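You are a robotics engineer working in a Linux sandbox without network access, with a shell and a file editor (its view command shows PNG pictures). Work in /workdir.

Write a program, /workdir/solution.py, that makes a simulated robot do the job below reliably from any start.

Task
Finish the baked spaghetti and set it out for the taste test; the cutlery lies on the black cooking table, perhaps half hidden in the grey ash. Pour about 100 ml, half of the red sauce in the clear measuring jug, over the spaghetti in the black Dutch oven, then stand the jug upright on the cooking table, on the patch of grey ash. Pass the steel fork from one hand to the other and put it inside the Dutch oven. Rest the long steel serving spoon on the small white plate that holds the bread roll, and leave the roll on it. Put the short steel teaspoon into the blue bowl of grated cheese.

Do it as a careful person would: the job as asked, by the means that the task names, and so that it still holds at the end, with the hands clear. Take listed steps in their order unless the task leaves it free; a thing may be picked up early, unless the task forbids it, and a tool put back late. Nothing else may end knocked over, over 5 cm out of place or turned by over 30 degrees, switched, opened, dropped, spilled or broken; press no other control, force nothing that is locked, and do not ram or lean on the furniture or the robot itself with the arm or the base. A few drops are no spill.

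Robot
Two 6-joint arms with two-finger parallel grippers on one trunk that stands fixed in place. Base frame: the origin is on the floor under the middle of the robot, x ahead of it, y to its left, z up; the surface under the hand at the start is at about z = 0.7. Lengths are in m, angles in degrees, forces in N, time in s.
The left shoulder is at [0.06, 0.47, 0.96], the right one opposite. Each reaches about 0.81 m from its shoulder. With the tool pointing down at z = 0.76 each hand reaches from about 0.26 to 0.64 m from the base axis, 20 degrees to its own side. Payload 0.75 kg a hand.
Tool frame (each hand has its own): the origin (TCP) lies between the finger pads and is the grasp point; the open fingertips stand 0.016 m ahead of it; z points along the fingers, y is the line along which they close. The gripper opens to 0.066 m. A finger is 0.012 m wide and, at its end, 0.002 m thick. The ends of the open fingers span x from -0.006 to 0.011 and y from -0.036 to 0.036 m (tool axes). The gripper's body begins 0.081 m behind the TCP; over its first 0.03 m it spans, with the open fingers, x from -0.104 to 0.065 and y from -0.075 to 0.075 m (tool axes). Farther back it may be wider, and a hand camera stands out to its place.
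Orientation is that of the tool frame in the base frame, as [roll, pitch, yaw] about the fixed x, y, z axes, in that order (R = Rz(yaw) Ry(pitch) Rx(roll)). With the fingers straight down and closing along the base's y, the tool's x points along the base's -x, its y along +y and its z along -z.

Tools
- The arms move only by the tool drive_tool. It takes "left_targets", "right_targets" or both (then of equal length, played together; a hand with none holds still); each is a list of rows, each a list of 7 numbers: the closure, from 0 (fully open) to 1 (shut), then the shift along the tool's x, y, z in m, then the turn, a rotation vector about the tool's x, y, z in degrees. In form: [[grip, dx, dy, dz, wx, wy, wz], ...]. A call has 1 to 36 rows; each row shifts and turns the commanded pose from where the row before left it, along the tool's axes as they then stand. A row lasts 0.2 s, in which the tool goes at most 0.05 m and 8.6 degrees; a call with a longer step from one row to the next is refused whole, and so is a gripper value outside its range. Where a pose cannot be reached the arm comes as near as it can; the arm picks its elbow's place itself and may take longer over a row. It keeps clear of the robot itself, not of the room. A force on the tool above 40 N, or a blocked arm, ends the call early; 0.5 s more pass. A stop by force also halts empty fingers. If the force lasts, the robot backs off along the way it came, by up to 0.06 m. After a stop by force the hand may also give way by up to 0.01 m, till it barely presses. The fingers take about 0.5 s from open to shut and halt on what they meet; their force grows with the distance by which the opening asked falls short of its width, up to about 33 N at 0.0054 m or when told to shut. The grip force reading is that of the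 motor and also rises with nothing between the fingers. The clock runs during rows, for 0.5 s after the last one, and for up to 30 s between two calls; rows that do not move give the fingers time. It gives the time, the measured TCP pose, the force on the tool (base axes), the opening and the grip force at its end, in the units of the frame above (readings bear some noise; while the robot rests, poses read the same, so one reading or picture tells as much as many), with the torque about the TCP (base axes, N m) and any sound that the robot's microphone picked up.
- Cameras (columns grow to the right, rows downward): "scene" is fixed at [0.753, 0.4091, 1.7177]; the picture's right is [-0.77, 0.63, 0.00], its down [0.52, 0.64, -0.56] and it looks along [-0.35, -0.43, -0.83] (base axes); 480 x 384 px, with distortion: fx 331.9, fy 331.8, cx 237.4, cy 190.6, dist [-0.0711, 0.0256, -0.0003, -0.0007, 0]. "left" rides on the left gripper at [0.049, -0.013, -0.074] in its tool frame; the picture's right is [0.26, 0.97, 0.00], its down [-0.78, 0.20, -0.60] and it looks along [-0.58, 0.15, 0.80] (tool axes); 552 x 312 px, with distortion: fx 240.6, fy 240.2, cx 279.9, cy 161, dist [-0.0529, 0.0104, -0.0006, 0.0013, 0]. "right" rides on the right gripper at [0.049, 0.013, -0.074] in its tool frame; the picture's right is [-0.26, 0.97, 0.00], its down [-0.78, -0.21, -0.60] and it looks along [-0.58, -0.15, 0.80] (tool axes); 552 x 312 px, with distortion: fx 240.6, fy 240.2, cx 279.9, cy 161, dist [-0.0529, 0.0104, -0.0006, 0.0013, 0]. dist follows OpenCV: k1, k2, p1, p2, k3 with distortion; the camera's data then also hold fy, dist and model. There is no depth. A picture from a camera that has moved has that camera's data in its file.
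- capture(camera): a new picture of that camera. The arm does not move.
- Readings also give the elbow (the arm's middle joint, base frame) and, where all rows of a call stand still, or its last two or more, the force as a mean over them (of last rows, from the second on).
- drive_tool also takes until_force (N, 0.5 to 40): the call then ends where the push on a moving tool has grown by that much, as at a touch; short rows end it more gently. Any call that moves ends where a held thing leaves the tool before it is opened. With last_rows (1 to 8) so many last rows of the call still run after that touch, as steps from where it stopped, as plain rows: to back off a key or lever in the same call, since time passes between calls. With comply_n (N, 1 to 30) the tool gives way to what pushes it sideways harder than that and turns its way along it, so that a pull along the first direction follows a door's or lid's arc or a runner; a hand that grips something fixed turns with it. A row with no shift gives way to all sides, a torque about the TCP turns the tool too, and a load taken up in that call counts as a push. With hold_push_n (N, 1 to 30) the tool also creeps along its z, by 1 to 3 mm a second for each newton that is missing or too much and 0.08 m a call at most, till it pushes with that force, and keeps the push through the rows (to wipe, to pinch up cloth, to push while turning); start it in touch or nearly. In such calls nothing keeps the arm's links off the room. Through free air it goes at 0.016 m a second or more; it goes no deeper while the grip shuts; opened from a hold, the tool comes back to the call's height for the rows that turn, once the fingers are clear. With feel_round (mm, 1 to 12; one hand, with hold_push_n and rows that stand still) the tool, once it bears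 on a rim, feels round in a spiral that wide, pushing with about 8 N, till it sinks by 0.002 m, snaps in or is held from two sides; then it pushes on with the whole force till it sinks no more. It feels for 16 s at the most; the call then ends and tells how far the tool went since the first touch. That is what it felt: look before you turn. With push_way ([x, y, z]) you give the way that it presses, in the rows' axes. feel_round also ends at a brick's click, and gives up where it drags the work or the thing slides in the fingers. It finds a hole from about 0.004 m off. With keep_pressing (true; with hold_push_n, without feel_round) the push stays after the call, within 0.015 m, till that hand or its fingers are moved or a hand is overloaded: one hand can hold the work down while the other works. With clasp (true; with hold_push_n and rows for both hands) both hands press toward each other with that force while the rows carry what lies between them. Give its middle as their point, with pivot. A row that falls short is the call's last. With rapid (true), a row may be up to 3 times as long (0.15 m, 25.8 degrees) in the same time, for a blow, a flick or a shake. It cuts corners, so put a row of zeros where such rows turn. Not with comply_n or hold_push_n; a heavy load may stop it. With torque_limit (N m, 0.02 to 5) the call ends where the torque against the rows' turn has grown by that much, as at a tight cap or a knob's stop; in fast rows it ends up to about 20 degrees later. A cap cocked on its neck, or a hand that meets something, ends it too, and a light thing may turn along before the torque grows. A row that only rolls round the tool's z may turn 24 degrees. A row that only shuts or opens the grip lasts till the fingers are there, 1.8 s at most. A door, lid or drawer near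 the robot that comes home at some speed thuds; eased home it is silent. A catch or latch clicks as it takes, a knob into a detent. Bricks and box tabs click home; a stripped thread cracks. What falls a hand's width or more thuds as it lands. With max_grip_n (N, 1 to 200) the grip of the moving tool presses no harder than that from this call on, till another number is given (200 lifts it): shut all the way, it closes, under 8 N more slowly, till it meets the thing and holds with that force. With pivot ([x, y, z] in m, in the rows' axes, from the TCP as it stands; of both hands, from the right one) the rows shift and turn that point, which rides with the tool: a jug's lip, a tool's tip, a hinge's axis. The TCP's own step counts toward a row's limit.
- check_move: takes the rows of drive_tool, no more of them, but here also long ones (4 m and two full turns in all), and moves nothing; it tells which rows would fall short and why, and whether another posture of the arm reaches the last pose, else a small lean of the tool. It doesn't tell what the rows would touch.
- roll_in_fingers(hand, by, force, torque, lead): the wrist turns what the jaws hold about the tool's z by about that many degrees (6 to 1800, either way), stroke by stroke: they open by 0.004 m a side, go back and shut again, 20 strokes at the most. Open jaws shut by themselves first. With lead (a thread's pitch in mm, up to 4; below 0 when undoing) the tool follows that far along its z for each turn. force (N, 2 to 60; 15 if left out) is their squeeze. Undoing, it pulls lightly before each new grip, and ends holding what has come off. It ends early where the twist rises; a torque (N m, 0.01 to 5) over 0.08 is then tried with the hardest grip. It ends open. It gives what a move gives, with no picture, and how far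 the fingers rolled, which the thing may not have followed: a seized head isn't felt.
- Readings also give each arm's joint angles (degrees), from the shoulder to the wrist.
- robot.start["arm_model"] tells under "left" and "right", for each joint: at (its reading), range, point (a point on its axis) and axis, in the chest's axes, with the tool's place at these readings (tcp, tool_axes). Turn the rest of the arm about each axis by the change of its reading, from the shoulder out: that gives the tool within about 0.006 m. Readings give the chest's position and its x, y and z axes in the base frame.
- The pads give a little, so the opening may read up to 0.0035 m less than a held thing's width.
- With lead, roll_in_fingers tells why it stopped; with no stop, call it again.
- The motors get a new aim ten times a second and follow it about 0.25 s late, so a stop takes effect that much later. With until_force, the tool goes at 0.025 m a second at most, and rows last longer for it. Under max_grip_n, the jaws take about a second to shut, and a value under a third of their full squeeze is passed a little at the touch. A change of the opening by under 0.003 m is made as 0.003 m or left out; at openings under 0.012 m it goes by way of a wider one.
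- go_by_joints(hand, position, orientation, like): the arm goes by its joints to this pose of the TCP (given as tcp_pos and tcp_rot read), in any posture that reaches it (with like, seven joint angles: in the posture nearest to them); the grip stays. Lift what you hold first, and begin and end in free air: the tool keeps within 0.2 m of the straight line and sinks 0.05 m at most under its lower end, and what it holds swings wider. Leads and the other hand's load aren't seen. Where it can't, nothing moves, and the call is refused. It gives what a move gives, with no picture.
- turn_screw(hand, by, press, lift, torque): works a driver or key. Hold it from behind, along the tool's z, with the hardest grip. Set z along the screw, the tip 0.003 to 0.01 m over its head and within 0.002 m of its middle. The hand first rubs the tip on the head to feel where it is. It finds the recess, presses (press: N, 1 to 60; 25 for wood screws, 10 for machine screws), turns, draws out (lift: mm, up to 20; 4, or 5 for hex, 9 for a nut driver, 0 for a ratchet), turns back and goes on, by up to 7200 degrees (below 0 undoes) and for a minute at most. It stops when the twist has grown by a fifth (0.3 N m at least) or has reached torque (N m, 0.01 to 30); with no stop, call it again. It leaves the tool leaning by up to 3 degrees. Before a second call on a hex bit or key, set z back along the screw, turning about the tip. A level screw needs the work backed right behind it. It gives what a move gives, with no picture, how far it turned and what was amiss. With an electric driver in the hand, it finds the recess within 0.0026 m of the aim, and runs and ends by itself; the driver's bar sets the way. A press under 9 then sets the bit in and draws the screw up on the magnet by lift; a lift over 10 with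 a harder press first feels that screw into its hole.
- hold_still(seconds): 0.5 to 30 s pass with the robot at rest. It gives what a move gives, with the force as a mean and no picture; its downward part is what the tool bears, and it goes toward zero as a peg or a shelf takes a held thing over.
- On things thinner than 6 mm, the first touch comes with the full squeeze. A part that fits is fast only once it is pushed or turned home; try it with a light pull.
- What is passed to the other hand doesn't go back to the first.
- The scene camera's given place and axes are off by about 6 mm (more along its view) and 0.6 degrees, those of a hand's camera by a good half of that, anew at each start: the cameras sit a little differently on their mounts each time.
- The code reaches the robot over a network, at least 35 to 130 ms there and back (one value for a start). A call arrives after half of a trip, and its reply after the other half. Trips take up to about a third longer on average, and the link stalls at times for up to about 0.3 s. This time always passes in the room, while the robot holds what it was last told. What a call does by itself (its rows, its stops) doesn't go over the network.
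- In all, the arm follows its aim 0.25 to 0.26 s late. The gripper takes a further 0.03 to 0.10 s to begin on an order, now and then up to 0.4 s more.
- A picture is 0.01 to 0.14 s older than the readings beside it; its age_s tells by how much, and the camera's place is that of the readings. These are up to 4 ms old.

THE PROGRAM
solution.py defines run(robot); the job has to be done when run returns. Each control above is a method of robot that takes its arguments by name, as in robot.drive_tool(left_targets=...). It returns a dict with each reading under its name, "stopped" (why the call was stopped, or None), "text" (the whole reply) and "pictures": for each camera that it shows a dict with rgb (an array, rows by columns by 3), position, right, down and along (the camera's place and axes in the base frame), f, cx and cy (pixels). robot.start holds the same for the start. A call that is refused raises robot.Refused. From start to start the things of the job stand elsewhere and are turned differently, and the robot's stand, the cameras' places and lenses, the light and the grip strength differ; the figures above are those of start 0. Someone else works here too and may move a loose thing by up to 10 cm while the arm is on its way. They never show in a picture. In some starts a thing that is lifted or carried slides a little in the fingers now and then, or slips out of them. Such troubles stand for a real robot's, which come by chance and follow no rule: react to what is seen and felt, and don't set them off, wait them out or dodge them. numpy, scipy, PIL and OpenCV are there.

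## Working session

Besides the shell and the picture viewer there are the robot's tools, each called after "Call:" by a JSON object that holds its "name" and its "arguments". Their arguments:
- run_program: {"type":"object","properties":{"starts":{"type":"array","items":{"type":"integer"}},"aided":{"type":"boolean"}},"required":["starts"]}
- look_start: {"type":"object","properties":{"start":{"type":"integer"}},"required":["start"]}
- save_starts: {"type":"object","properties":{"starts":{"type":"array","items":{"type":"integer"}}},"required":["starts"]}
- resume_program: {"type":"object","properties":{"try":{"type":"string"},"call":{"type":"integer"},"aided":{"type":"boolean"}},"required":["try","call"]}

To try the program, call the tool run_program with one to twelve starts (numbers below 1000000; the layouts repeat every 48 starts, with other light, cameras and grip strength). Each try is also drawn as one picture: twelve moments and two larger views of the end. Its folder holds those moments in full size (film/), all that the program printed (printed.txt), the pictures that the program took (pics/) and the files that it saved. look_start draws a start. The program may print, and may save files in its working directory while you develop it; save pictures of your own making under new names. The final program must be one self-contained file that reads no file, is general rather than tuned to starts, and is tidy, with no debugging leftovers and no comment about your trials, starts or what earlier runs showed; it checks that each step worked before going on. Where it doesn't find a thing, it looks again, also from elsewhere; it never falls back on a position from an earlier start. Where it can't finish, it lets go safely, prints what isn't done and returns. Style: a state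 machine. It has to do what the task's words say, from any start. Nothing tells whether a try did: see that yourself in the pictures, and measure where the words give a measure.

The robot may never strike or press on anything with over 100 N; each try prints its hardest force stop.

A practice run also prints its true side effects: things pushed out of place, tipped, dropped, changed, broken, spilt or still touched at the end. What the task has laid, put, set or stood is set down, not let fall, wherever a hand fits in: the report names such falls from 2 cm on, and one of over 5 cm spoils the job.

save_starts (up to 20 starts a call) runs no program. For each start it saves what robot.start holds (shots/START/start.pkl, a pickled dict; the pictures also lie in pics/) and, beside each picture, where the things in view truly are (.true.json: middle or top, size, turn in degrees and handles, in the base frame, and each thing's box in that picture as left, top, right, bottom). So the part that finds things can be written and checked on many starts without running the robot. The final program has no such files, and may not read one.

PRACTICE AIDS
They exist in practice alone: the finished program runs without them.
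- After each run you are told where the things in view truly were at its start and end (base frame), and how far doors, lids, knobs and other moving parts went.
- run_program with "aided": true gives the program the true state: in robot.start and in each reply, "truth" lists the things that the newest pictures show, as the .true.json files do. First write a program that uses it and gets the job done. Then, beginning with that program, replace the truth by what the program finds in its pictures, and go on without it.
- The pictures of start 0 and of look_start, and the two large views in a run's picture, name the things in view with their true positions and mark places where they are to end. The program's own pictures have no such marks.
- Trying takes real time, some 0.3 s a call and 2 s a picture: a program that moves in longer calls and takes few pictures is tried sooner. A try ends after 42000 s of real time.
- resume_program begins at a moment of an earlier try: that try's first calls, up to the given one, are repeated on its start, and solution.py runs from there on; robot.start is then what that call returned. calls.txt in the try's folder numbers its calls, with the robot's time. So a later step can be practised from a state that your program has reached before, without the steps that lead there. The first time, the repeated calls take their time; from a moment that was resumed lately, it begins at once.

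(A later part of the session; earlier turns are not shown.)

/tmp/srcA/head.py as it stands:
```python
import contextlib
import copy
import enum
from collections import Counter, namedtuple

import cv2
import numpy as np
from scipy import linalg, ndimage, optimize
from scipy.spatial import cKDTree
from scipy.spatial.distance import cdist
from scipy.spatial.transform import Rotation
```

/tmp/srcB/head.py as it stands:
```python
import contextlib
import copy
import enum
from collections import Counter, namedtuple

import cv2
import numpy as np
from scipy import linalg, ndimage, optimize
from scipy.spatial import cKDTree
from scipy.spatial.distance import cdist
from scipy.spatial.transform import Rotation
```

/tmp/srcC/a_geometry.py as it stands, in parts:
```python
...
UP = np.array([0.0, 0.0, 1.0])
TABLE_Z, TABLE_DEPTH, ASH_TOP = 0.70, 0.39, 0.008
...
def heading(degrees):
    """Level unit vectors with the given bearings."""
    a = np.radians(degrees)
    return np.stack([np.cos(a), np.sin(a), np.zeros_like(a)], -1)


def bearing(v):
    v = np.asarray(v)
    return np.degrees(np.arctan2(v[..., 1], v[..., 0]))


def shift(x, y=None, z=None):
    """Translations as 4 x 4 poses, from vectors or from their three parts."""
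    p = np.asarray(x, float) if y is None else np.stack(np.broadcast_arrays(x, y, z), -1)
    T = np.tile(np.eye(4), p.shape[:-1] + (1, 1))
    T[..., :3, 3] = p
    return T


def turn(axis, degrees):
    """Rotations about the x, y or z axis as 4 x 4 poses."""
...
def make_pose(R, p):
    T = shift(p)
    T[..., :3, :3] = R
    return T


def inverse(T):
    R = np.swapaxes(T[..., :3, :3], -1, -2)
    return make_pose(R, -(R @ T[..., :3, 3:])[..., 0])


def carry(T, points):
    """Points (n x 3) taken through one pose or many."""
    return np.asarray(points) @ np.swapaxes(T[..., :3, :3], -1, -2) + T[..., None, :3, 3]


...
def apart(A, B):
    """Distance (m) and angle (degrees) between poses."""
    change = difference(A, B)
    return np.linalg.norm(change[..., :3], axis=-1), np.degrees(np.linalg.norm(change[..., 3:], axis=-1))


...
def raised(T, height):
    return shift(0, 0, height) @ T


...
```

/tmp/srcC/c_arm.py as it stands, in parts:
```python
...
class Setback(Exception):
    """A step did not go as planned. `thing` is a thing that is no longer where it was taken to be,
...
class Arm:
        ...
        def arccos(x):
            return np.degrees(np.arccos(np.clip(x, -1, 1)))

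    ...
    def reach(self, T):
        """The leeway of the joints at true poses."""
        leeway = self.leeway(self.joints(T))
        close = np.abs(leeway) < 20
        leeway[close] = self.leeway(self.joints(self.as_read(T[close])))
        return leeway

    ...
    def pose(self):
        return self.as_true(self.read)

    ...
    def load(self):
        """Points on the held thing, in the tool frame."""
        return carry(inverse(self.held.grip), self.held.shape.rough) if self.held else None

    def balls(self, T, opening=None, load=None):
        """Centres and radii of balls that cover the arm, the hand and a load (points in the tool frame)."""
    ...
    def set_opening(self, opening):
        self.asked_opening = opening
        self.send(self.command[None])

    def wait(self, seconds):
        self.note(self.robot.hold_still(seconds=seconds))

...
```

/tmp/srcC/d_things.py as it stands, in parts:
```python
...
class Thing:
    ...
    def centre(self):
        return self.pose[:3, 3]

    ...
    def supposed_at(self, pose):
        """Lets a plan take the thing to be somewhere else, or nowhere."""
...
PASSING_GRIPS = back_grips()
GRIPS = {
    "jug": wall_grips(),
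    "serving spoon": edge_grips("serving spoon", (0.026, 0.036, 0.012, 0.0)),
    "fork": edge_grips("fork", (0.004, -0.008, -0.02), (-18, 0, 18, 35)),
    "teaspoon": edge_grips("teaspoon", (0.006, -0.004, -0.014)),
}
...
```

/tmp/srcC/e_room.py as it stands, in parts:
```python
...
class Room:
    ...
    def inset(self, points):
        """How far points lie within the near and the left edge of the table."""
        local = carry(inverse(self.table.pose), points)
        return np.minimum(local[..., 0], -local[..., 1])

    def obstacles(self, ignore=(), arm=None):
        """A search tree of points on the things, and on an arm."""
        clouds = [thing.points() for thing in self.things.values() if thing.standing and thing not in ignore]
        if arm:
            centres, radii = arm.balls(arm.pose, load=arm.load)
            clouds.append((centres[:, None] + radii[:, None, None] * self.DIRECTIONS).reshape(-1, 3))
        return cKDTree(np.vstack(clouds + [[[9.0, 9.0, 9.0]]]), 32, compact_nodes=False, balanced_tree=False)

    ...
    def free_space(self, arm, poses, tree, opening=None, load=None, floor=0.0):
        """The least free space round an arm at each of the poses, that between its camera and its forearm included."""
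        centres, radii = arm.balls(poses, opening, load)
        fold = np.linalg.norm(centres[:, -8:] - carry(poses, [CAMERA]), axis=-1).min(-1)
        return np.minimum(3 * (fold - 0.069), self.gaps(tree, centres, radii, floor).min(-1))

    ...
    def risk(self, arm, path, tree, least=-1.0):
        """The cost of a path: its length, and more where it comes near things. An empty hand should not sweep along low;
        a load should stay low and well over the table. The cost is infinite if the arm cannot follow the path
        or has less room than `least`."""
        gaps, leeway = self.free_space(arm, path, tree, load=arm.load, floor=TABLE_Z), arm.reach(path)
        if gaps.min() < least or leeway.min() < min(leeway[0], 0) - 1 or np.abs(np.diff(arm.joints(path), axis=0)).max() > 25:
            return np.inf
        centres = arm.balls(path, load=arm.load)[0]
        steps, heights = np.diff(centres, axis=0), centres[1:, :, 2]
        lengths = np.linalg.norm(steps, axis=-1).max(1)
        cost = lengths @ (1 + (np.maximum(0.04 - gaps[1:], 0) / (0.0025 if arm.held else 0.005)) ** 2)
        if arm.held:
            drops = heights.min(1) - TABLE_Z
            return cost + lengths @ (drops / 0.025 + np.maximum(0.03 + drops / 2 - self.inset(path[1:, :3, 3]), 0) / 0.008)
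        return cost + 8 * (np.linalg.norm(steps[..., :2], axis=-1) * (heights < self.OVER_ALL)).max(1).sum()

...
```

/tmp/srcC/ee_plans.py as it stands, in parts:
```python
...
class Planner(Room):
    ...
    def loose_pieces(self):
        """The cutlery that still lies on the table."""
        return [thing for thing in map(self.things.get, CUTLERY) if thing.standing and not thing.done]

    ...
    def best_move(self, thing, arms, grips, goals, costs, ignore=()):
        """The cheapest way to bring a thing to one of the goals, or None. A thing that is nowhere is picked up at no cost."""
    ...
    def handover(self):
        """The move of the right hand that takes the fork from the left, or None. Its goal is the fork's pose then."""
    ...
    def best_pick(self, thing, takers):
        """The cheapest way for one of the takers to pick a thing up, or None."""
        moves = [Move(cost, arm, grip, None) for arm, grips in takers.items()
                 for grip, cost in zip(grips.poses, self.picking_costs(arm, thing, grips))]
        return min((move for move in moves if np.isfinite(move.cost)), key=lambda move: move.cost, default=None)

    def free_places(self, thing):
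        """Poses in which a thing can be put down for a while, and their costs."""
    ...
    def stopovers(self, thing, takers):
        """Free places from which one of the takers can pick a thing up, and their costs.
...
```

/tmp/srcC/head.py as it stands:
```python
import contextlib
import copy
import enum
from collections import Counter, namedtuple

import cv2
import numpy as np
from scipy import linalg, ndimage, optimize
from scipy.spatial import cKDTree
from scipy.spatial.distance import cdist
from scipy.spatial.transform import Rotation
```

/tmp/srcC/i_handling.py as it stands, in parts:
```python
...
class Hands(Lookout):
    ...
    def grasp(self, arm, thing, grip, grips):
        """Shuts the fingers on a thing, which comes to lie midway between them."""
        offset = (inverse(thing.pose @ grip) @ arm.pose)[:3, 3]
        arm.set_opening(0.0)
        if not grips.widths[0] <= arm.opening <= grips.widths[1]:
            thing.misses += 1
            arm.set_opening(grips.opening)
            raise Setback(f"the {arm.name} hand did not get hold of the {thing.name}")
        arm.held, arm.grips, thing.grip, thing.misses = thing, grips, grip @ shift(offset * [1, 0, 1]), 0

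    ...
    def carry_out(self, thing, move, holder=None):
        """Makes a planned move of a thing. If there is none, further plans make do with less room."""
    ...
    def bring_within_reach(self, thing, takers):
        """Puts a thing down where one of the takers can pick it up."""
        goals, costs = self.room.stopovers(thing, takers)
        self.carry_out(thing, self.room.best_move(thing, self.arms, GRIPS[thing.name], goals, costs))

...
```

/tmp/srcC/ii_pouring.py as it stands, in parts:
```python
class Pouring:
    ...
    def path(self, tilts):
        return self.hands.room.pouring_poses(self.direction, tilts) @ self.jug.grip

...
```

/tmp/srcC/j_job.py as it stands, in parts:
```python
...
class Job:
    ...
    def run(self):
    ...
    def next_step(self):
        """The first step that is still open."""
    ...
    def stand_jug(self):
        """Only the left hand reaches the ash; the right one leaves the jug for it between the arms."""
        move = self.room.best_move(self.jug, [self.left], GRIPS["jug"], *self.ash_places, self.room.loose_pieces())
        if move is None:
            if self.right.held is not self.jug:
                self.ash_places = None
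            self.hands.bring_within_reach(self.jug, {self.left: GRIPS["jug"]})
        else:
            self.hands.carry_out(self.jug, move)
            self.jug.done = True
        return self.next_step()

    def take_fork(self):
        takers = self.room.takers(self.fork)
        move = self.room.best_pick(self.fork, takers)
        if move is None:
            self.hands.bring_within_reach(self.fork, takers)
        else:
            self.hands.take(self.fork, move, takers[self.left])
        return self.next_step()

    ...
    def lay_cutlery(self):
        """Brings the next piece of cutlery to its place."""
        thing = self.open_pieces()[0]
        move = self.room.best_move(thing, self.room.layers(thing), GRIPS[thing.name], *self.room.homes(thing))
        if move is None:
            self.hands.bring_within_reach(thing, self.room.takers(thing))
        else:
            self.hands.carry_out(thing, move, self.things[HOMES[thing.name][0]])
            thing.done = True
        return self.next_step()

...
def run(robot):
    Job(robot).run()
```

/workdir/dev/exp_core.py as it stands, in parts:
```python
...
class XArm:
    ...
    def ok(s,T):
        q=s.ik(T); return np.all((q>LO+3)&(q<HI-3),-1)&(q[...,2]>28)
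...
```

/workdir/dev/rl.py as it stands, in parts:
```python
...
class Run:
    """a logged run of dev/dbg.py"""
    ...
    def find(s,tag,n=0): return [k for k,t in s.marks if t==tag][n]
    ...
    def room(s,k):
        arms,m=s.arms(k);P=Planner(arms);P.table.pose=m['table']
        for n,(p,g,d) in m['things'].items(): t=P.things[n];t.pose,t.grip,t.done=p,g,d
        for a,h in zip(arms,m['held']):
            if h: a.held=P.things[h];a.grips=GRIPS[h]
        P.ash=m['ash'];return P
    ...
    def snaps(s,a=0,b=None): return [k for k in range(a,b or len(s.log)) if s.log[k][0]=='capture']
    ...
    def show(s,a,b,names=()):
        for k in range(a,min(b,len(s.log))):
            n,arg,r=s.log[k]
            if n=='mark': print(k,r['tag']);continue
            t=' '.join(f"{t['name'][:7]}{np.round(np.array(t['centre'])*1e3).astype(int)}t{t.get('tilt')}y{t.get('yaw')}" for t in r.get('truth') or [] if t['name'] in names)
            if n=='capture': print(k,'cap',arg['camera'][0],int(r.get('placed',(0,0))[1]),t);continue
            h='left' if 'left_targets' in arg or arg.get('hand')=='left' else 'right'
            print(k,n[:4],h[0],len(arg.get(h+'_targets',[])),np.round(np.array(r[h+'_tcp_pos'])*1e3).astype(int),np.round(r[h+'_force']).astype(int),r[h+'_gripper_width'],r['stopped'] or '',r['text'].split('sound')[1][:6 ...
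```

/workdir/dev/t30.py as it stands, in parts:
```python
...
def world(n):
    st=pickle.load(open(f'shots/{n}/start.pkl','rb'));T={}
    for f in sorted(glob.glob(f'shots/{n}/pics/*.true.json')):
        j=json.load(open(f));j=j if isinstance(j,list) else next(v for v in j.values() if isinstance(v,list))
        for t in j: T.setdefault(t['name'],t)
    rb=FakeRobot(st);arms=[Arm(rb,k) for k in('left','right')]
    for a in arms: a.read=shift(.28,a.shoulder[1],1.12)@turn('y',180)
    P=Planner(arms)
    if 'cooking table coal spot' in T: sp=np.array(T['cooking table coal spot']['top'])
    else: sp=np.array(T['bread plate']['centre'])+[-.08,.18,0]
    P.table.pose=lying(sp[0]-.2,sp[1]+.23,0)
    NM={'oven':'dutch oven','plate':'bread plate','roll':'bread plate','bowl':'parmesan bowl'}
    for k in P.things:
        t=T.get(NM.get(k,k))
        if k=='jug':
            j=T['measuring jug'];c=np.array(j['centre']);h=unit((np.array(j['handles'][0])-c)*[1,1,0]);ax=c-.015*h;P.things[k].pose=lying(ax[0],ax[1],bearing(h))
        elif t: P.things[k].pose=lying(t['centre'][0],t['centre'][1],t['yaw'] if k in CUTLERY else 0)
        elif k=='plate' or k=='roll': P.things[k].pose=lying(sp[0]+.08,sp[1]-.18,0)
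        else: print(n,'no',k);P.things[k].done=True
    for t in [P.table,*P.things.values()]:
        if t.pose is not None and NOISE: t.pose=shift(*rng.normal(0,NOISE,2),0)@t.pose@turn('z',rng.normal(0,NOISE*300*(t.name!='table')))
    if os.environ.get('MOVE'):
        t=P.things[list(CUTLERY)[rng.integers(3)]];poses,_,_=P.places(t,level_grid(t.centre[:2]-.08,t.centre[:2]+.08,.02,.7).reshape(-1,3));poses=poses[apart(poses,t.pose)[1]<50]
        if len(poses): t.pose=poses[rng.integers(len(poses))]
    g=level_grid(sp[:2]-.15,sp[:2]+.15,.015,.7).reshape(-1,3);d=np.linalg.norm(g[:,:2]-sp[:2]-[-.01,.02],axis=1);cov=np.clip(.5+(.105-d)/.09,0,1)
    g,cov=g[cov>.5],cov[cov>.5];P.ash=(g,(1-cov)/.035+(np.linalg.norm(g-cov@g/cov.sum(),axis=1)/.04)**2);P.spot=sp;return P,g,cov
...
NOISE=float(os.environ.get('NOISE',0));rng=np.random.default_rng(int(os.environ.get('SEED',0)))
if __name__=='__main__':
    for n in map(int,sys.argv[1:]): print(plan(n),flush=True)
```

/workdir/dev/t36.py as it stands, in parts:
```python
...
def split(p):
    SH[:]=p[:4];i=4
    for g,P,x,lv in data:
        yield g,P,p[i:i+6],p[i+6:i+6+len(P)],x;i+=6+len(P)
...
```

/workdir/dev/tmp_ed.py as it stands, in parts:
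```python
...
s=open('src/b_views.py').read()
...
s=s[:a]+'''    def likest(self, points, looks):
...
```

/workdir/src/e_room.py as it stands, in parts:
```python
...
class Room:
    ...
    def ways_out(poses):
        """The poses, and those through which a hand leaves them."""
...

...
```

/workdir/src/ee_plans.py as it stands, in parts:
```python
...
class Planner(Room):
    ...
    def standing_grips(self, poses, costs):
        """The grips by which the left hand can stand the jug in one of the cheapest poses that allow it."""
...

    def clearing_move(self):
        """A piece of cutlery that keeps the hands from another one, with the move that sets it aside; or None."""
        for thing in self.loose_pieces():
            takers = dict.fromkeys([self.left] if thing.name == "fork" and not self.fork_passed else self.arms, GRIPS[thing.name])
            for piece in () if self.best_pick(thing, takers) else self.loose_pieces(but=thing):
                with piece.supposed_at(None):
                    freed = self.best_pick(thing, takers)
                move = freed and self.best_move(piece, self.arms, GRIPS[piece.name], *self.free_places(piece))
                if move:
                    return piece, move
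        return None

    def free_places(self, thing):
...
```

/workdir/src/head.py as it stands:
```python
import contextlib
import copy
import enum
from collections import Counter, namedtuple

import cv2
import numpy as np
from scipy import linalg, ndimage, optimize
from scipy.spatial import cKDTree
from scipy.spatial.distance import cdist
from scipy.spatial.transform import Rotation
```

View /workdir/runs/031_start95/film.png

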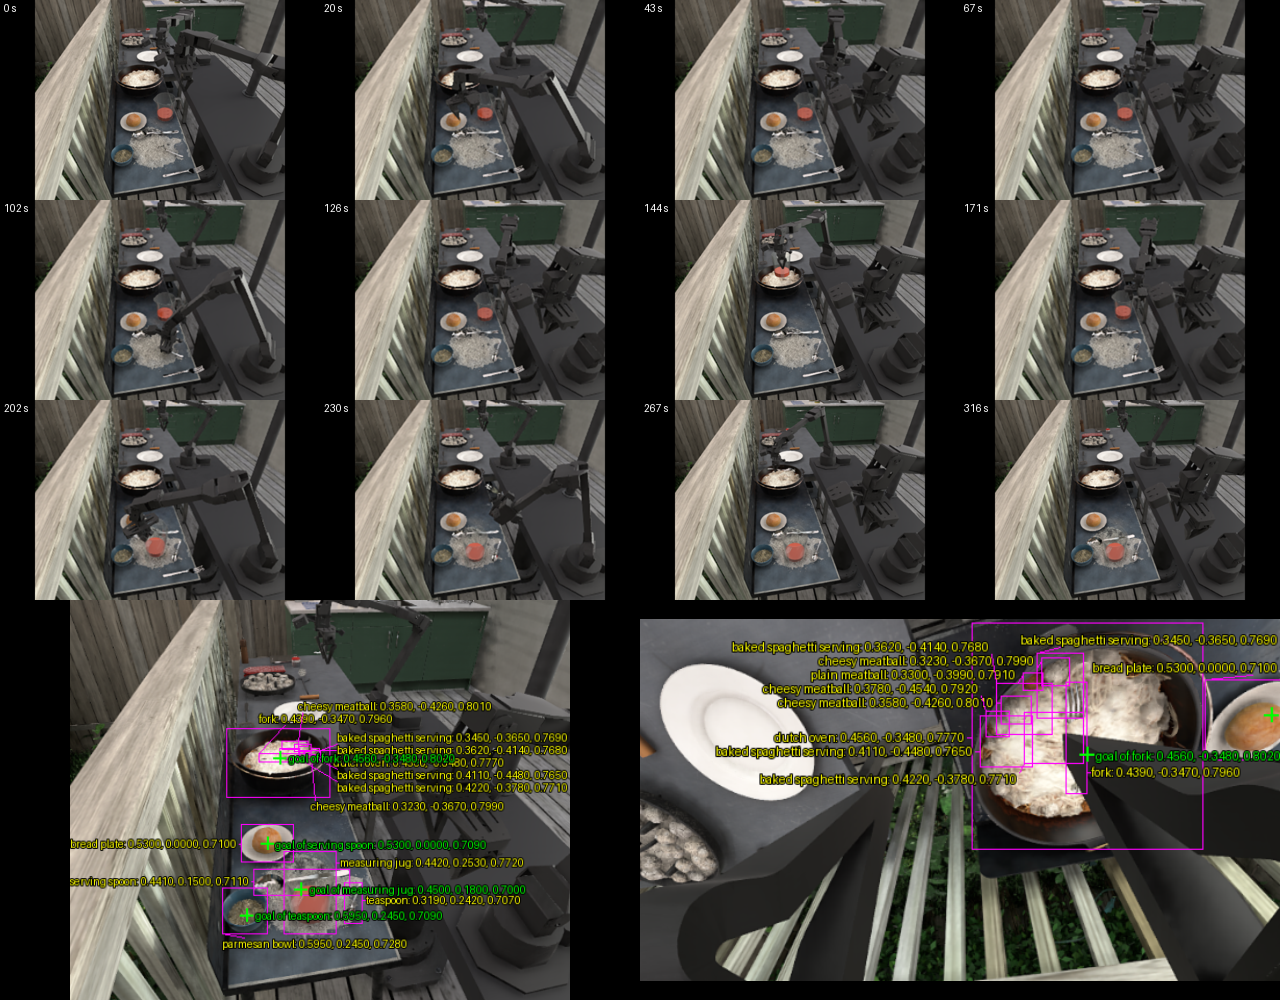

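View /workdir/runs/031_start90/film.png

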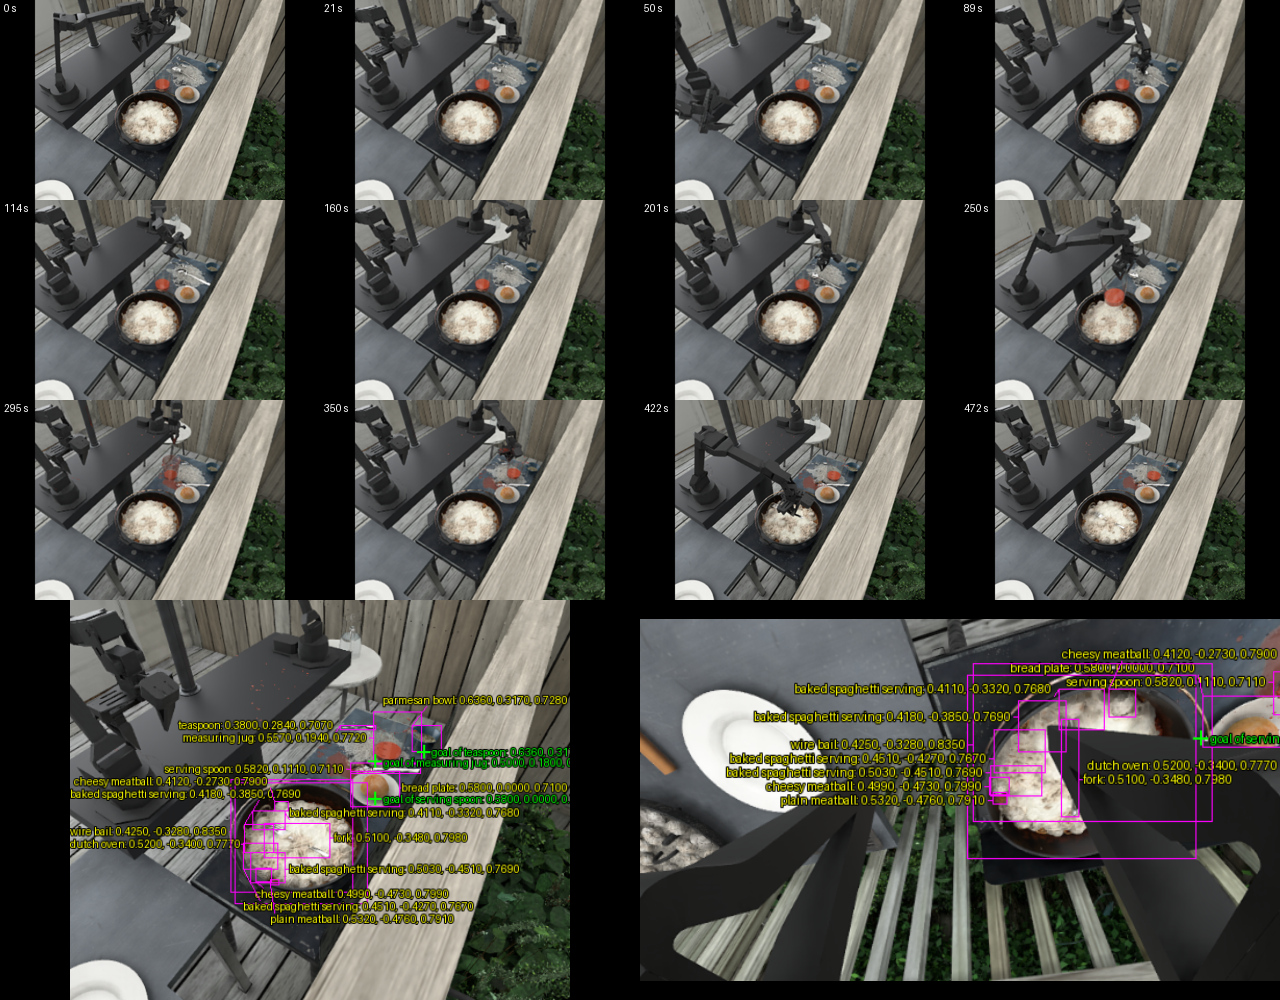

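```bash
cd /workdir && python3 - <<'E'
import json,glob
seen=0
for n in (0,1,2,3,47):
    for f in sorted(glob.glob(f'shots/{n}/pics/*.true.json')):
        j=json.load(open(f));j=j if isinstance(j,list) else next(v for v in j.values() if isinstance(v,list))
        for t in j:
            if 'coal' in t['name'] or 'ash' in t['name']: print(n,{k:v for k,v in t.items() if k!='box'})
        break
E
grep -n "def ash_spots" -A22 src/f_finding.py
```

```text
0 {'name': 'cooking table coal spot', 'top': [0.4, 0.18, 0.7], 'size': [0.4, 0.34], 'yaw': -90.0}
1 {'name': 'cooking table coal spot', 'top': [0.45, 0.18, 0.7], 'size': [0.4, 0.34], 'yaw': -90.0}
2 {'name': 'cooking table coal spot', 'top': [0.45, 0.18, 0.7], 'size': [0.4, 0.34], 'yaw': -90.0}
3 {'name': 'cooking table coal spot', 'top': [0.45, 0.18, 0.7], 'size': [0.4, 0.34], 'yaw': -90.0}
47 {'name': 'cooking table coal spot', 'top': [0.45, 0.18, 0.7], 'size': [0.4, 0.34], 'yaw': -90.0}
187:def ash_spots(views, table):
188-    """Spots on the ash, and their costs: for the share of the jug's foot that would miss it, and for the way from its middle."""
189-    step = 0.005
190-    grid = level_grid(table[:2, 3] + (0, -0.45), table[:2, 3] + (TABLE_DEPTH, 0), step, TABLE_Z)
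191-    sights = [view.sample(view.uncluttered, grid) for view in views]
192-    seen = sum(sights) > 0.9
193-    light = sum(view.sample(view.rgb, grid)[..., 0] * sight for view, sight in zip(views, sights)) / np.maximum(sum(sights), 0.9)
194-    threshold, _ = cv2.threshold(light[seen].astype(np.uint8), 0, 1, cv2.THRESH_OTSU)
195-    foot = cv2.getStructuringElement(cv2.MORPH_ELLIPSE, (int(2 * JUG_FOOT / step),) * 2).astype(float)
196-    ash, known = (ndimage.convolve(layer.astype(float), foot, mode="constant") for layer in (seen & (light > threshold), seen))
197-    cover = (ash / np.maximum(known, 0.5 * foot.sum()))[::3, ::3]
198-    spots, cover = grid[::3, ::3][cover > 0.5], cover[cover > 0.5]
199-    return spots, (1 - cover) / 0.035 + (np.linalg.norm(spots - cover @ spots / cover.sum(), axis=1) / 0.04) ** 2
200-
```

```bash
cd /workdir/dev && export OMP_NUM_THREADS=1 OPENBLAS_NUM_THREADS=1 && cat lib.py | head -40; python3 - <<'E'
from rl import *
r=Run('031_start108')
a=r.find('>take_fork');r.show(a,a+22,('fork',))
E
```

```text
import sys,pickle,json,time,glob,os; sys.path.insert(0,'/workdir/dev')
import os;SRC=os.environ.get('SRC','/workdir/src')
for f in [SRC+'/head.py']+sorted(glob.glob(SRC+'/[a-y]*_*.py')): exec(compile(open(f).read(),f,'exec'))
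from mont import mont
np.set_printoptions(precision=1,suppress=True,linewidth=220)
class FakeRobot:
    def __init__(s,start): s.start=start
def load_log(run):
    run=(glob.glob(f'/workdir/runs/{run}')+glob.glob(f'/workdir/runs/{run}*'))[0]
    return pickle.load(open(f'{run}/log.pkl','rb'))
def load_views(run,locate=True):
    log=load_log(run);rb=FakeRobot(log[0][2])
    arms={n:Arm(rb,n) for n in('left','right')};V=[];M=TableMap(list(arms.values()))
    for k,(n,a,r) in enumerate(log):
        if 'left_tcp_pos' in r:
            for x in arms.values():x.note(r)
        for c,p in r.get('pictures',{}).items():
            if k==0 and c!='scene': continue
            v=View(p,arms.get(c));v.name=c;v.k=k;v.truth=r.get('truth')
            if locate and v.arm: M.add(v)
            V.append(v)
    return log,arms,V,M
def truth(log):
    T={}
    for n,a,r in log[::-1]:
        for t in r.get('truth') or []: T[t['name']]=t
    return T
def draw(im,v,P,col,k=1,closed=False,n=8):
    P=np.asarray(P,float)
    if closed:P=np.vstack([P,P[:1]])
    Q=np.vstack([np.linspace(a,b,n) for a,b in zip(P[:-1],P[1:])])
    Q=Q[v.local(Q)[:,2]>0.02]
    if len(Q)>1: cv2.polylines(im,[np.round(((v.project(Q)+0.5)*k-0.5)*16).astype(np.int32)],False,col,1,cv2.LINE_AA,4)
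def dots(im,v,P,col,k=1):
    P=np.asarray(P,float).reshape(-1,3);P=P[v.local(P)[:,2]>0.02]
    for u in (v.project(P)+.5)*k-.5:
        if 0<=u[0]<im.shape[1]-1 and 0<=u[1]<im.shape[0]-1: im[int(round(u[1])),int(round(u[0]))]=col
def bgr(v,k=1): return cv2.resize(v.rgb[...,::-1],None,fx=k,fy=k,interpolation=cv2.INTER_CUBIC)
def crop(im,v,P,k,size):
    u=((v.project(np.array([P]))[0]+.5)*k).astype(int);h=size//2
180 >take_fork
181 >take
182 driv l 36 [346 333 898] [13 -4 -1] 0.0275  
183 driv l 5 [341 336 792] [3 0 6] 0.0275  
184 cap l 1 fork[333 305 711]t0y75.0
185 >confirm
186 <confirm
187 driv l 7 [339 324 744] [-6  3  7] 0.0275  
188 cap l 0 fork[333 305 711]t0y75.0
189 >confirm
190 <confirm
191 driv l 5 [336 316 717] [-6  4  8] 0.0275  
192 cap l 0 fork[333 305 711]t0y75.0
193 >confirm
194 <confirm
195 >grasp
196 driv l 1 [332 316 716] [5 0 4] 0.0059 stopped in row 1 (left hand): the force on the tool passed its limit at 47 N (the readings are from after the stop); the commanded pose is now the measured one 
197 go_b l 0 [331 316 717] [-3 -1 -6] 0.011  
198 >recover
199 driv l 8 [341 339 796] [  1  -1 -10] 0.0059  
200 <recover
201 >seek
```

```bash
cd /workdir/dev && export OMP_NUM_THREADS=1 OPENBLAS_NUM_THREADS=1 && python3 - <<'E'
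from rl import *
r=Run('031_start108')
r.show(195,232,('fork',))
print(r.log[196][1]['left_targets'], r.log[199][1]['left_targets'][0])
print(r.log[196][2]['text'][:900])
r=Run('031_start90')
a=r.find('>stand_jug',1);r.show(a,a+26,('measuring jug',))
E
```

```text
195 >grasp
196 driv l 1 [332 316 716] [5 0 4] 0.0059 stopped in row 1 (left hand): the force on the tool passed its limit at 47 N (the readings are from after the stop); the commanded pose is now the measured one 
197 go_b l 0 [331 316 717] [-3 -1 -6] 0.011  
198 >recover
199 driv l 8 [341 339 796] [  1  -1 -10] 0.0059  
200 <recover
201 >seek
202 driv l 12 [432 503 872] [-8 -5  5] 0.0658  
203 cap l 1 fork[345 327 711]t0y79.0
204 driv l 18 [253 166 928] [-8 14 -2] 0.0658  
205 cap l 1 fork[345 327 711]t0y79.0
206 driv l 17 [228 485 890] [1 2 6] 0.0658  
207 cap l 1 fork[345 327 711]t0y79.0
208 <seek
209 >take_fork
210 >take
211 driv l 21 [348 357 786] [3 0 6] 0.0277  
212 cap l 1 fork[345 327 711]t0y79.0
213 >confirm
214 <confirm
215 driv l 6 [346 348 748] [-6  2  8] 0.0277  
216 cap l 0 fork[345 327 711]t0y79.0
217 >confirm
218 <confirm
219 driv l 5 [344 339 718] [-4  3  7] 0.0277  
220 cap l 0 fork[345 327 711]t0y79.0
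221 >confirm
222 <confirm
223 >grasp
224 driv l 1 [344 338 718] [-4  3  8] 0.0059  
225 <grasp
226 driv l 7 [348 338 765] [  8  -3 -12] 0.0059  
227 <take
228 <take_fork
229 >pass_fork
230 driv l 32 [371  53 931] [-6  5  8] 0.0059  
231 cap l 0 fork[383  46 934]t94y-179.0
[[1.0, 0.0, 0.0, 0.0, 0.0, 0.0, 0.0]] [1.0, 0.0016742565238182239, -0.0036277617792321304, -0.012238083635143449, 0.95250337204759, 0.012270750980120938, 0.15822656394511772]
clock: 248.8
left_tcp_pos: [0.3315, 0.3164, 0.7165]
left_tcp_rot: [-179.5, -17.9, -104.6]
left_force: [4.6, 0.4, 4.3]
left_mean force: [-8.85, 6.08, 12.86]
left_ft_torque: [-0.09, 0.46, -0.23]
left_gripper_width: 0.0059
left_grip_force: 26.9
left_joint angles: [18.2, 30.1, 0.0, 130.8, 46.9, 24.8, 49.6]
left_elbow: [0.252, 0.407, 1.19]
right_tcp_pos: [0.2747, -0.4602, 1.1308]
right_tcp_rot: [174.9, 3.0, -178.8]
right_force: [1.1, -0.4, 3.2]
right_mean force: [1.88, -0.4, 0.64]
right_ft_torque: [-0.02, 0.27, 0.04]
right_gripper_width: 0.0638
right_grip_force: 0.1
right_joint angles: [-2.3, -27.5, 0.0, 102.8, 5.4, 101.9, -2.5]
right_elbow: [-0.0249, -0.4672, 1.2538]
left joints allow a turn about the tool's z of: [220.0, -120.0]
chest position: [0.0001, 0.0001, 0.96]
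chest axes: [[1.0, 0.0, 0.0002], [0.0, 1.0, 0.0], [-0.0002, 0.0, 1.0]]
stops so far: 1, the hardest at 47 N
stopped in row 1 
181 >stand_jug
182 >take
183 driv r 19 [ 274 -460 1127] [9 1 4] 0.0644  
184 driv l 28 [387  47 896] [-13  18  -1] 0.0356  
185 cap l 1 measuri[376 -15 772]t0y-152.0
186 >confirm
187 <confirm
188 driv l 5 [396  46 899] [-15  18  -3] 0.0356  
189 cap l 1 measuri[376 -15 772]t0y-152.0
190 >confirm
191 <confirm
192 driv l 6 [396  41 853] [0 0 6] 0.0356  
193 cap l 1 measuri[376 -15 772]t0y-152.0
194 >confirm
195 <confirm
196 driv l 5 [397  38 823] [-1  0  5] 0.0356  
197 cap l 0 measuri[376 -15 772]t0y-152.0
198 >confirm
199 <confirm
200 >grasp
201 driv l 1 [398  38 822] [-5  5  6] 0.004  
202 <grasp
203 driv l 8 [395  42 841] [  0   1 -14] 0.004  
204 driv l 4 [395  37 857] [  5  -7 -11] 0.004  
205 <take
206 >put
```

```bash
cd /workdir/dev && export OMP_NUM_THREADS=1 OPENBLAS_NUM_THREADS=1 && python3 - <<'E'
from rl import *
r=Run('031_start90')
r.show(205,216,('measuring jug',))
k=206;P=r.room(k);L=P.left;J=P.things['jug']
for n,t in P.things.items(): print(n,None if t.pose is None else (np.round(t.centre*1e3),round(float(bearing(t.pose[:3,0])))))
# commanded path
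rows=np.array(r.log[207][1].get('left_targets') or r.log[208][1]['left_targets'])
T=L.pose
for row in rows:
    T=T@make_pose(Rotation.from_rotvec(row[4:],degrees=True).as_matrix(),row[1:4]);jp=T@inverse(J.grip)
    print(np.round(jp[:3,3]*1e3),round(float(bearing(jp[:3,0]))),round(float(np.degrees(np.arccos(jp[2,2]))),1),end=' | ')
E
cat t74.py
```

```text
205 <take
206 >put
207 driv l 34 [408  79 919] [ 5 -5  1] 0.0 stopped in row 10 (left hand): the held thing left the tool; the commanded pose is now the measured one 
208 go_b l 0 [408  79 919] [ 8 -8  0] 0.0  
209 >recover
210 driv l 8 [ 408   83 1002] [ -2   0 -10] 0.0202  
211 <recover
212 >seek
213 driv l 8 [525 197 978] [-27   8  -6] 0.0652  
214 cap l 1 measuri[388 101 772]t0y-111.0
215 driv l 24 [237 -66 949] [ 1 -4  6] 0.0652  
oven (array([ 507., -348.,  700.]), 0)
plate (array([573.,   5., 700.]), 0)
roll (array([574.,   7., 700.]), 0)
bowl (array([625., 321., 700.]), 0)
jug (array([386.,  -5., 700.]), -161)
serving spoon (array([495., 126., 700.]), 180)
fork (array([420., 325., 700.]), 173)
teaspoon (array([370., 267., 700.]), 1)
[382.   5. 730.] -159 2.1 | [386.   8. 735.] -156 2.3 | [393.  13. 742.] -151 2.7 | [399.  19. 749.] -146 3.1 | [405.  24. 756.] -141 3.5 | [411.  31. 762.] -136 3.8 | [417.  37. 768.] -131 4.1 | [423.  44. 774.] -126 4.3 | [429.  51. 780.] -121 4.6 | [435.  58. 784.] -116 4.8 | [441.  66. 789.] -111 4.9 | [446.  73. 793.] -106 5.1 | [452.  81. 796.] -101 5.2 | [457.  88. 798.] -96 5.3 | [464.  93. 803.] -91 4.9 | [472.  98. 807.] -85 4.3 | [475. 108. 801.] -80 5.1 | [474. 121. 778.] -76 7.4 | [479. 128. 778.] -71 7.3 | [484. 135. 777.] -65 7.2 | [488. 142. 775.] -60 7.1 | [493. 149. 773.] -55 6.9 | [497. 156. 770.] -50 6.6 | [502. 161. 767.] -45 6.1 | [507. 167. 763.] -40 5.7 | [510.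 173. 758.] -35 5.4 | [514. 179. 753.] -30 5.1 | [517. 185. 748.] -25 4.8 | [519. 191. 742.] -20 4.5 | [522. 197. 736.] -15 4.2 | [524. 203. 729.] -10 4.0 | [526. 208. 723.] -5 3.7 | [527. 212. 718.] -2 3.6 | [528. 213. 716.] 0 3.5 | # routes of loads: highest level, least gap, worst overhang
from rl import *
import time
D={}
for run in sys.argv[1:]:
    R=Run(run);o=''
    for k,t in R.marks:
        if t not in('>put','>pass_fork'): continue
        P=R.room(k);arm=[a for a in P.arms if a.held][0];th=arm.held
        nxt=[j for j,t in R.marks if j>k and t in('>let_go','>recover','>grasp')][0]
        other=P.other(arm);other.read=shift(.28,other.shoulder[1],1.12)@turn('y',180)
        if t=='>pass_fork': goal=P.handover().goal@th.grip
        elif R.log[nxt][2]['tag']!='>let_go': continue
        else: p,g,_=R.log[nxt][2]['things'][th.name];goal=raised(p@g,.045 if th.name=='jug' else .075)
        t0=time.process_time();path=P.route(arm,goal);dt=time.process_time()-t0
        if path is None: o+=' NONE';continue
        low=carry(path,arm.load)[...,2].min(1)-TABLE_Z
        tree=P.obstacles(arm=other);gap=P.free_space(arm,path,tree,load=arm.load)
        l=carry(inverse(P.table.pose),path[:,:3,3]);ins=np.minimum(l[:,0],-l[:,1]);over=(.03+low/2-ins)
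        D.setdefault((th.name[:4],arm.name[0],t[1:4]),[]).append([low.max()*1e3,(gap.min()-min(gap[0],gap[-1],.04))*1e3,gap.min()*1e3,over.max()*1e3,dt*1e3])
for k,v in D.items(): print(k,len(v),*[f'{n} {np.round(np.percentile(np.array(v)[:,i],[0,10,50,90,100])).astype(int)}' for i,n in enumerate(('top','loss','gap','over','ms'))])
```

```bash
cd /workdir && python3 - <<'E'
import sys;sys.path.insert(0,'dev');from ed import sub
sub('src/c_arm.py',
('''    def wait(self, seconds):''','''    def shut(self):
        """Shuts the fingers. Returns False if a stop by force has halted them."""
        try:
            self.set_opening(0.0)
        except Setback:
            return False
        return True

    def wait(self, seconds):'''))
sub('src/i_handling.py',
('''        arm.set_opening(0.0)
        if not grips.widths[0] <= arm.opening <= grips.widths[1]:
            thing.misses += 1
''','''        shut = arm.shut() or arm.shut()
        if not (shut and grips.widths[0] <= arm.opening <= grips.widths[1]):
            thing.misses += shut
'''))
sub('src/e_room.py',
('''        a load should stay low and well over the table. The cost is infinite if the arm cannot follow the path
        or has less room than `least`."""''','''        a load should stay low and well over the table, the jug most of all. The cost is infinite if the arm
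        cannot follow the path or has less room than `least`."""'''),
('''        centres = arm.balls(path, load=arm.load)[0]
        steps, heights''','''        with_jug = arm.held is self.things["jug"]
        if with_jug:
            gaps = self.free_space(arm, raised(path, 0.02), tree, load=arm.load, floor=TABLE_Z)
        centres = arm.balls(path, load=arm.load)[0]
        steps, heights'''),
('''            return cost + lengths @ (drops / 0.025 + np.maximum(0.03 + drops / 2 - self.inset(path[1:, :3, 3]), 0) / 0.008)''',
'''            overhang = np.maximum(0.03 + drops / 2 - self.inset(path[1:, :3, 3]), 0)
            return cost + lengths @ (drops / (0.01 if with_jug else 0.025) + overhang / 0.008)'''))
sub('src/ee_plans.py',
('''    def clearing_move(self):
        """A piece of cutlery that keeps the hands from another one, with the move that sets it aside; or None."""
        for thing in self.loose_pieces():
            takers = dict.fromkeys([self.left] if thing.name == "fork" and not self.fork_passed else self.arms, GRIPS[thing.name])
            for piece in () if self.best_pick(thing, takers) else self.loose_pieces(but=thing):
                with piece.supposed_at(None):
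                    freed = self.best_pick(thing, takers)
                move = freed and self.best_move(piece, self.arms, GRIPS[piece.name], *self.free_places(piece))
                if move:
                    return piece, move
        return None
''','''    def barred(self, thing):
        """Whether the hands cannot pick a piece of cutlery up, or cannot leave it at home."""
        arms = [self.left] if thing.name == "fork" and not self.fork_passed else self.arms
        if thing.standing and not self.best_pick(thing, dict.fromkeys(arms, GRIPS[thing.name])):
            return True
        return not any(len(grips.costs) for grips in self.takers(thing).values())

    def bars(self, other, thing):
        """Whether a piece of cutlery is barred by another thing."""
        with other.supposed_at(None):
            barred_without = self.barred(thing)
        return not barred_without and self.barred(thing)

    def clearing_move(self):
        """A thing that bars a piece of cutlery, with the move that sets it aside; or None."""
        jug = self.things["jug"]
        for thing in filter(self.barred, self.loose_pieces()):
            for other in self.loose_pieces(but=thing) + [jug] * (jug.standing and not jug.done):
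                if self.bars(other, thing):
                    places = self.stopovers(jug, {self.left: GRIPS["jug"]}) if other is jug else self.free_places(other)
                    move = self.best_move(other, self.arms, GRIPS[other.name], *places)
                    if move:
                        return other, move
        return None
'''))
sub('src/j_job.py',
('''        move = self.room.best_move(self.jug, [self.left], GRIPS["jug"], *self.ash_places, self.room.loose_pieces())
        if move is None:
            grips = self.room.standing_grips(*self.ash_places)''','''        poses, costs = self.ash_places
        turning = apart(poses, self.jug.pose)[1] / 120
        move = self.room.best_move(self.jug, [self.left], GRIPS["jug"], poses, costs + turning, self.room.loose_pieces())
        if move is None:
            grips = self.room.standing_grips(poses, costs)'''),
('''    def take_fork(self):
        takers = self.room.takers(self.fork)
        move = self.room.best_pick(self.fork, takers)
        if move is None:
            self.hands.bring_within_reach(self.fork, takers)
''','''    def make_way(self, thing):
        """Brings a piece of cutlery within reach. If the jug bars it, the jug has to be stood anew."""
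        if self.room.bars(self.jug, thing):
            self.jug.done, self.jug.checked, self.ash_places = False, False, None
        else:
            self.hands.bring_within_reach(thing, self.room.takers(thing))

    def take_fork(self):
        takers = self.room.takers(self.fork)
        move = self.room.best_pick(self.fork, takers)
        if move is None:
            self.make_way(self.fork)
'''),
('''            self.hands.bring_within_reach(thing, self.room.takers(thing))
        else:
            self.hands.carry_out(thing, move, self.things''','''            self.make_way(thing)
        else:
            self.hands.carry_out(thing, move, self.things'''))
E
cat > dev/t90.py <<'E'
# the real Job with teleporting hands; MOVE=name-prefix displaces a thing when a hand first goes for it
from t30 import *
import t30
class Fake(Hands):
    def __init__(s,P):
        s.room=P;s.things=P.things;s.left,s.right=s.arms=P.arms;s.ash=P.ash;s.sauce=200;s.out='';s.robot=type('R',(),{'Refused':KeyError});s.moved=False;s.real={}
    def survey(s): pass
    def seek(s,things):
        for t in things: t.pose=s.real[t.name];t.last_seen=None
    def park(s,arm): pass
    def check_holds(s): pass
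    def back_off(s,arm): pass
    def verify(s,t): t.checked=True
    def displace(s,t):
        s.moved=True;P=s.room;m=P.margin;P.margin=-0.002
        a=rng.uniform(0,360,400);d=rng.uniform(.04,.10,400)
        poses=shift(heading(a)*d[:,None])@t.pose@turn('z',rng.uniform(-30,30,400))
        pts=carry(poses,t.shape.rough);ok=(P.inset(pts).min(-1)>0)&(pts[...,0].max(-1)<P.wall)&(P.gaps(P.obstacles((t,)),pts+.002*UP,0.).min(-1)>.008)
        for o in P.things.values():
            if o.standing and o.shape.radius and o is not t: ok&=np.linalg.norm((pts-o.centre)[...,:2],axis=-1).min(-1)>o.shape.radius
        P.margin=m
        if ok.any(): s.real[t.name]=poses[ok][0];s.out+=f' *{t.name[:3]}';raise Setback('moved',t)
    def take(s,t,move,grips):
        if WHAT and t.name.startswith(WHAT) and not s.moved and (s.things['jug'].done or t.name=='jug'): s.displace(t)
        move.arm.held,move.arm.grips,t.grip=t,grips,move.grip;move.arm.opening=.0475 if grips.opening>.06 else .004;s.out+=f' {t.name[:3]}{move.arm.name[0].upper()}{move.cost:.0f}'
    def put(s,move,holder=None):
        t=move.arm.held
        if WHAT and holder and holder.name.startswith(WHAT) and not s.moved: s.displace(holder)
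        t.pose=move.goal;t.grip=move.arm.held=None;s.out+='!' if holder else '.'
    def pass_fork(s):
        m=s.room.handover()
        if m is None: raise Setback('no handover')
        f=s.left.held;s.left.held=None;s.right.held=f;s.right.grips=PASSING_GRIPS;f.grip=m.grip;f.pose=m.goal;s.room.fork_passed=True;s.out+='>'
class J(Job):
    def __init__(s,P):
        s.hands=Fake(P);s.room,s.things,(s.left,s.right)=P,P.things,P.arms;s.jug,s.fork=s.things['jug'],s.things['fork'];s.ash_places=s.sauce_to_keep=s.setback=None;s.poured=False
        for a in P.arms: a.take_command=lambda:None
        for t in P.things.values():
            if t.pose is None: t.absences=2;t.checked=True
    def pour(s): s.poured=True;s.hands.out+='~';return s.next_step()
WHAT=os.environ.get('WHAT')
def play(P,prep=None):
    import io;j=J(P);t0=time.process_time();f=io.StringIO()
    if prep: prep(j)
    with contextlib.redirect_stdout(f): j.run()
    L=[l for l in f.getvalue().split('\n') if l and 'moved' not in l]
    return j.hands.out+f' {time.process_time()-t0:.0f}s '+(f'[{len(L)-1}x {L[0]}] ' if len(L)>1 else '')+('' if 'is done' in L[-1] else 'FAIL '+L[-1])
if __name__=='__main__':
    for n in sys.argv[1:]:
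        if n.isdigit(): print(n,play(world(int(n))[0]),flush=True)
        else:
            from rl import Run
            R=Run(n);k=R.find('<seek',-1);P=R.room(k);P.fork_passed=True
            def prep(j):
                j.poured=True;j.ash_places=0
                for t in P.things.values(): t.checked=t.done
            print(n,play(P,prep),flush=True)
E
export OMP_NUM_THREADS=1 OPENBLAS_NUM_THREADS=1; python3 dev/t90.py 031_start95 031_start90 0 1
```

```text
031_start95  jugL17. serL4! teaL4! 2s 
031_start90  13s [12x LAY_CUTLERY: there is no way to move the serving spoon] FAIL Not done: placing the serving spoon, placing the teaspoon
0  serL2. jugR2~. jugL8. forL1>! serL6! teaL2! 15s 
1  serL1. teaL1. jugR3~. jugL8. forL1>! serL4! teaL3! 21s 
```

```bash
cd /workdir && export OMP_NUM_THREADS=1 OPENBLAS_NUM_THREADS=1; python3 - <<'E'
import sys;sys.path.insert(0,'dev')
from rl import *
np.set_printoptions(precision=3)
R=Run('031_start90');k=R.find('<seek',-1);P=R.room(k);P.fork_passed=True
S=P.things['serving spoon'];J=P.things['jug']
for n,t in P.things.items(): print(n,t.centre[:2],round(float(bearing(t.pose[:3,0]))))
print('wall',P.wall)
G=GRIPS['serving spoon']
with J.supposed_at(None):
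    for arm in P.arms:
        poses=S.pose@G.poses;ways=P.ways_out(poses);lee=arm.reach(ways).min(0)
        gap=np.min([P.free_space(arm,w,P.obstacles((S,)),G.opening) for w in ways],0)
        print(arm.name,np.round(lee).astype(int),np.round(gap*1e3).astype(int))
T=[t for k in R.snaps() for t in R.log[k][2].get('truth') or [] if t['name']=='serving spoon']
last=None
for t in T:
    s=(tuple(np.round(t['centre'],2)),round(t['yaw']))
    if s!=last: print(s,end=' ');last=s
E
```

```text
oven [ 0.507 -0.348] 0
plate [0.573 0.005] 0
roll [0.574 0.007] 0
bowl [0.625 0.321] 0
jug [0.529 0.2  ] 0
serving spoon [0.577 0.116] -144
fork [ 0.506 -0.348] 180
teaspoon [0.37  0.267] 1
wall 0.6793259644517045
left [-19 -19 -19 -19 -19 -19  -8  -9  -8  -8 -19 -19 -19 -19 -19 -19  -7  -7  -7  -7 -19 -19 -19 -19 -19 -19 -11 -12  -9  -9 -19 -19 -19 -19 -19 -19 -16 -19 -10 -10] [-42 -51  -1 -19  -1  -1  -1   0  -2  -2 -34 -43  -2 -11  -2  -2  -3  -2  -2  -1 -53 -62   3 -30   1   2  -1   0  -2  -1 -63 -72  -3 -40   7   4   3   5  -1   1]
right [-19 -19 -19 -19 -19 -19 -19 -19 -19 -19 -19 -19 -19 -19 -19 -19 -19 -19 -19 -19 -19 -19 -19 -19 -19 -19 -19 -19 -19 -19 -19 -19 -19 -19 -19 -19 -19 -19 -19 -19] [-42 -51  -1 -19  -1  -1  -1   0  -2  -2 -34 -43  -2 -11  -2  -2  -3  -2  -2  -1 -53 -62   3 -30   1   2  -1   0  -2  -1 -63 -72  -3 -40   7   4   3   5  -1   1]
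((np.float64(0.5), np.float64(0.18), np.float64(0.71)), 175) ((np.float64(0.55), np.float64(0.18), np.float64(0.71)), 175) ((np.float64(0.55), np.float64(0.18), np.float64(0.71)), 177) ((np.float64(0.56), np.float64(0.24), np.float64(0.71)), 170) ((np.float64(0.5), np.float64(0.12), np.float64(0.78)), 179) ((np.float64(0.5), np.float64(0.12), np.float64(0.71)), 179) ((np.float64(0.58), np.float64(0.11), np.float64(0.71)), -147) 
```

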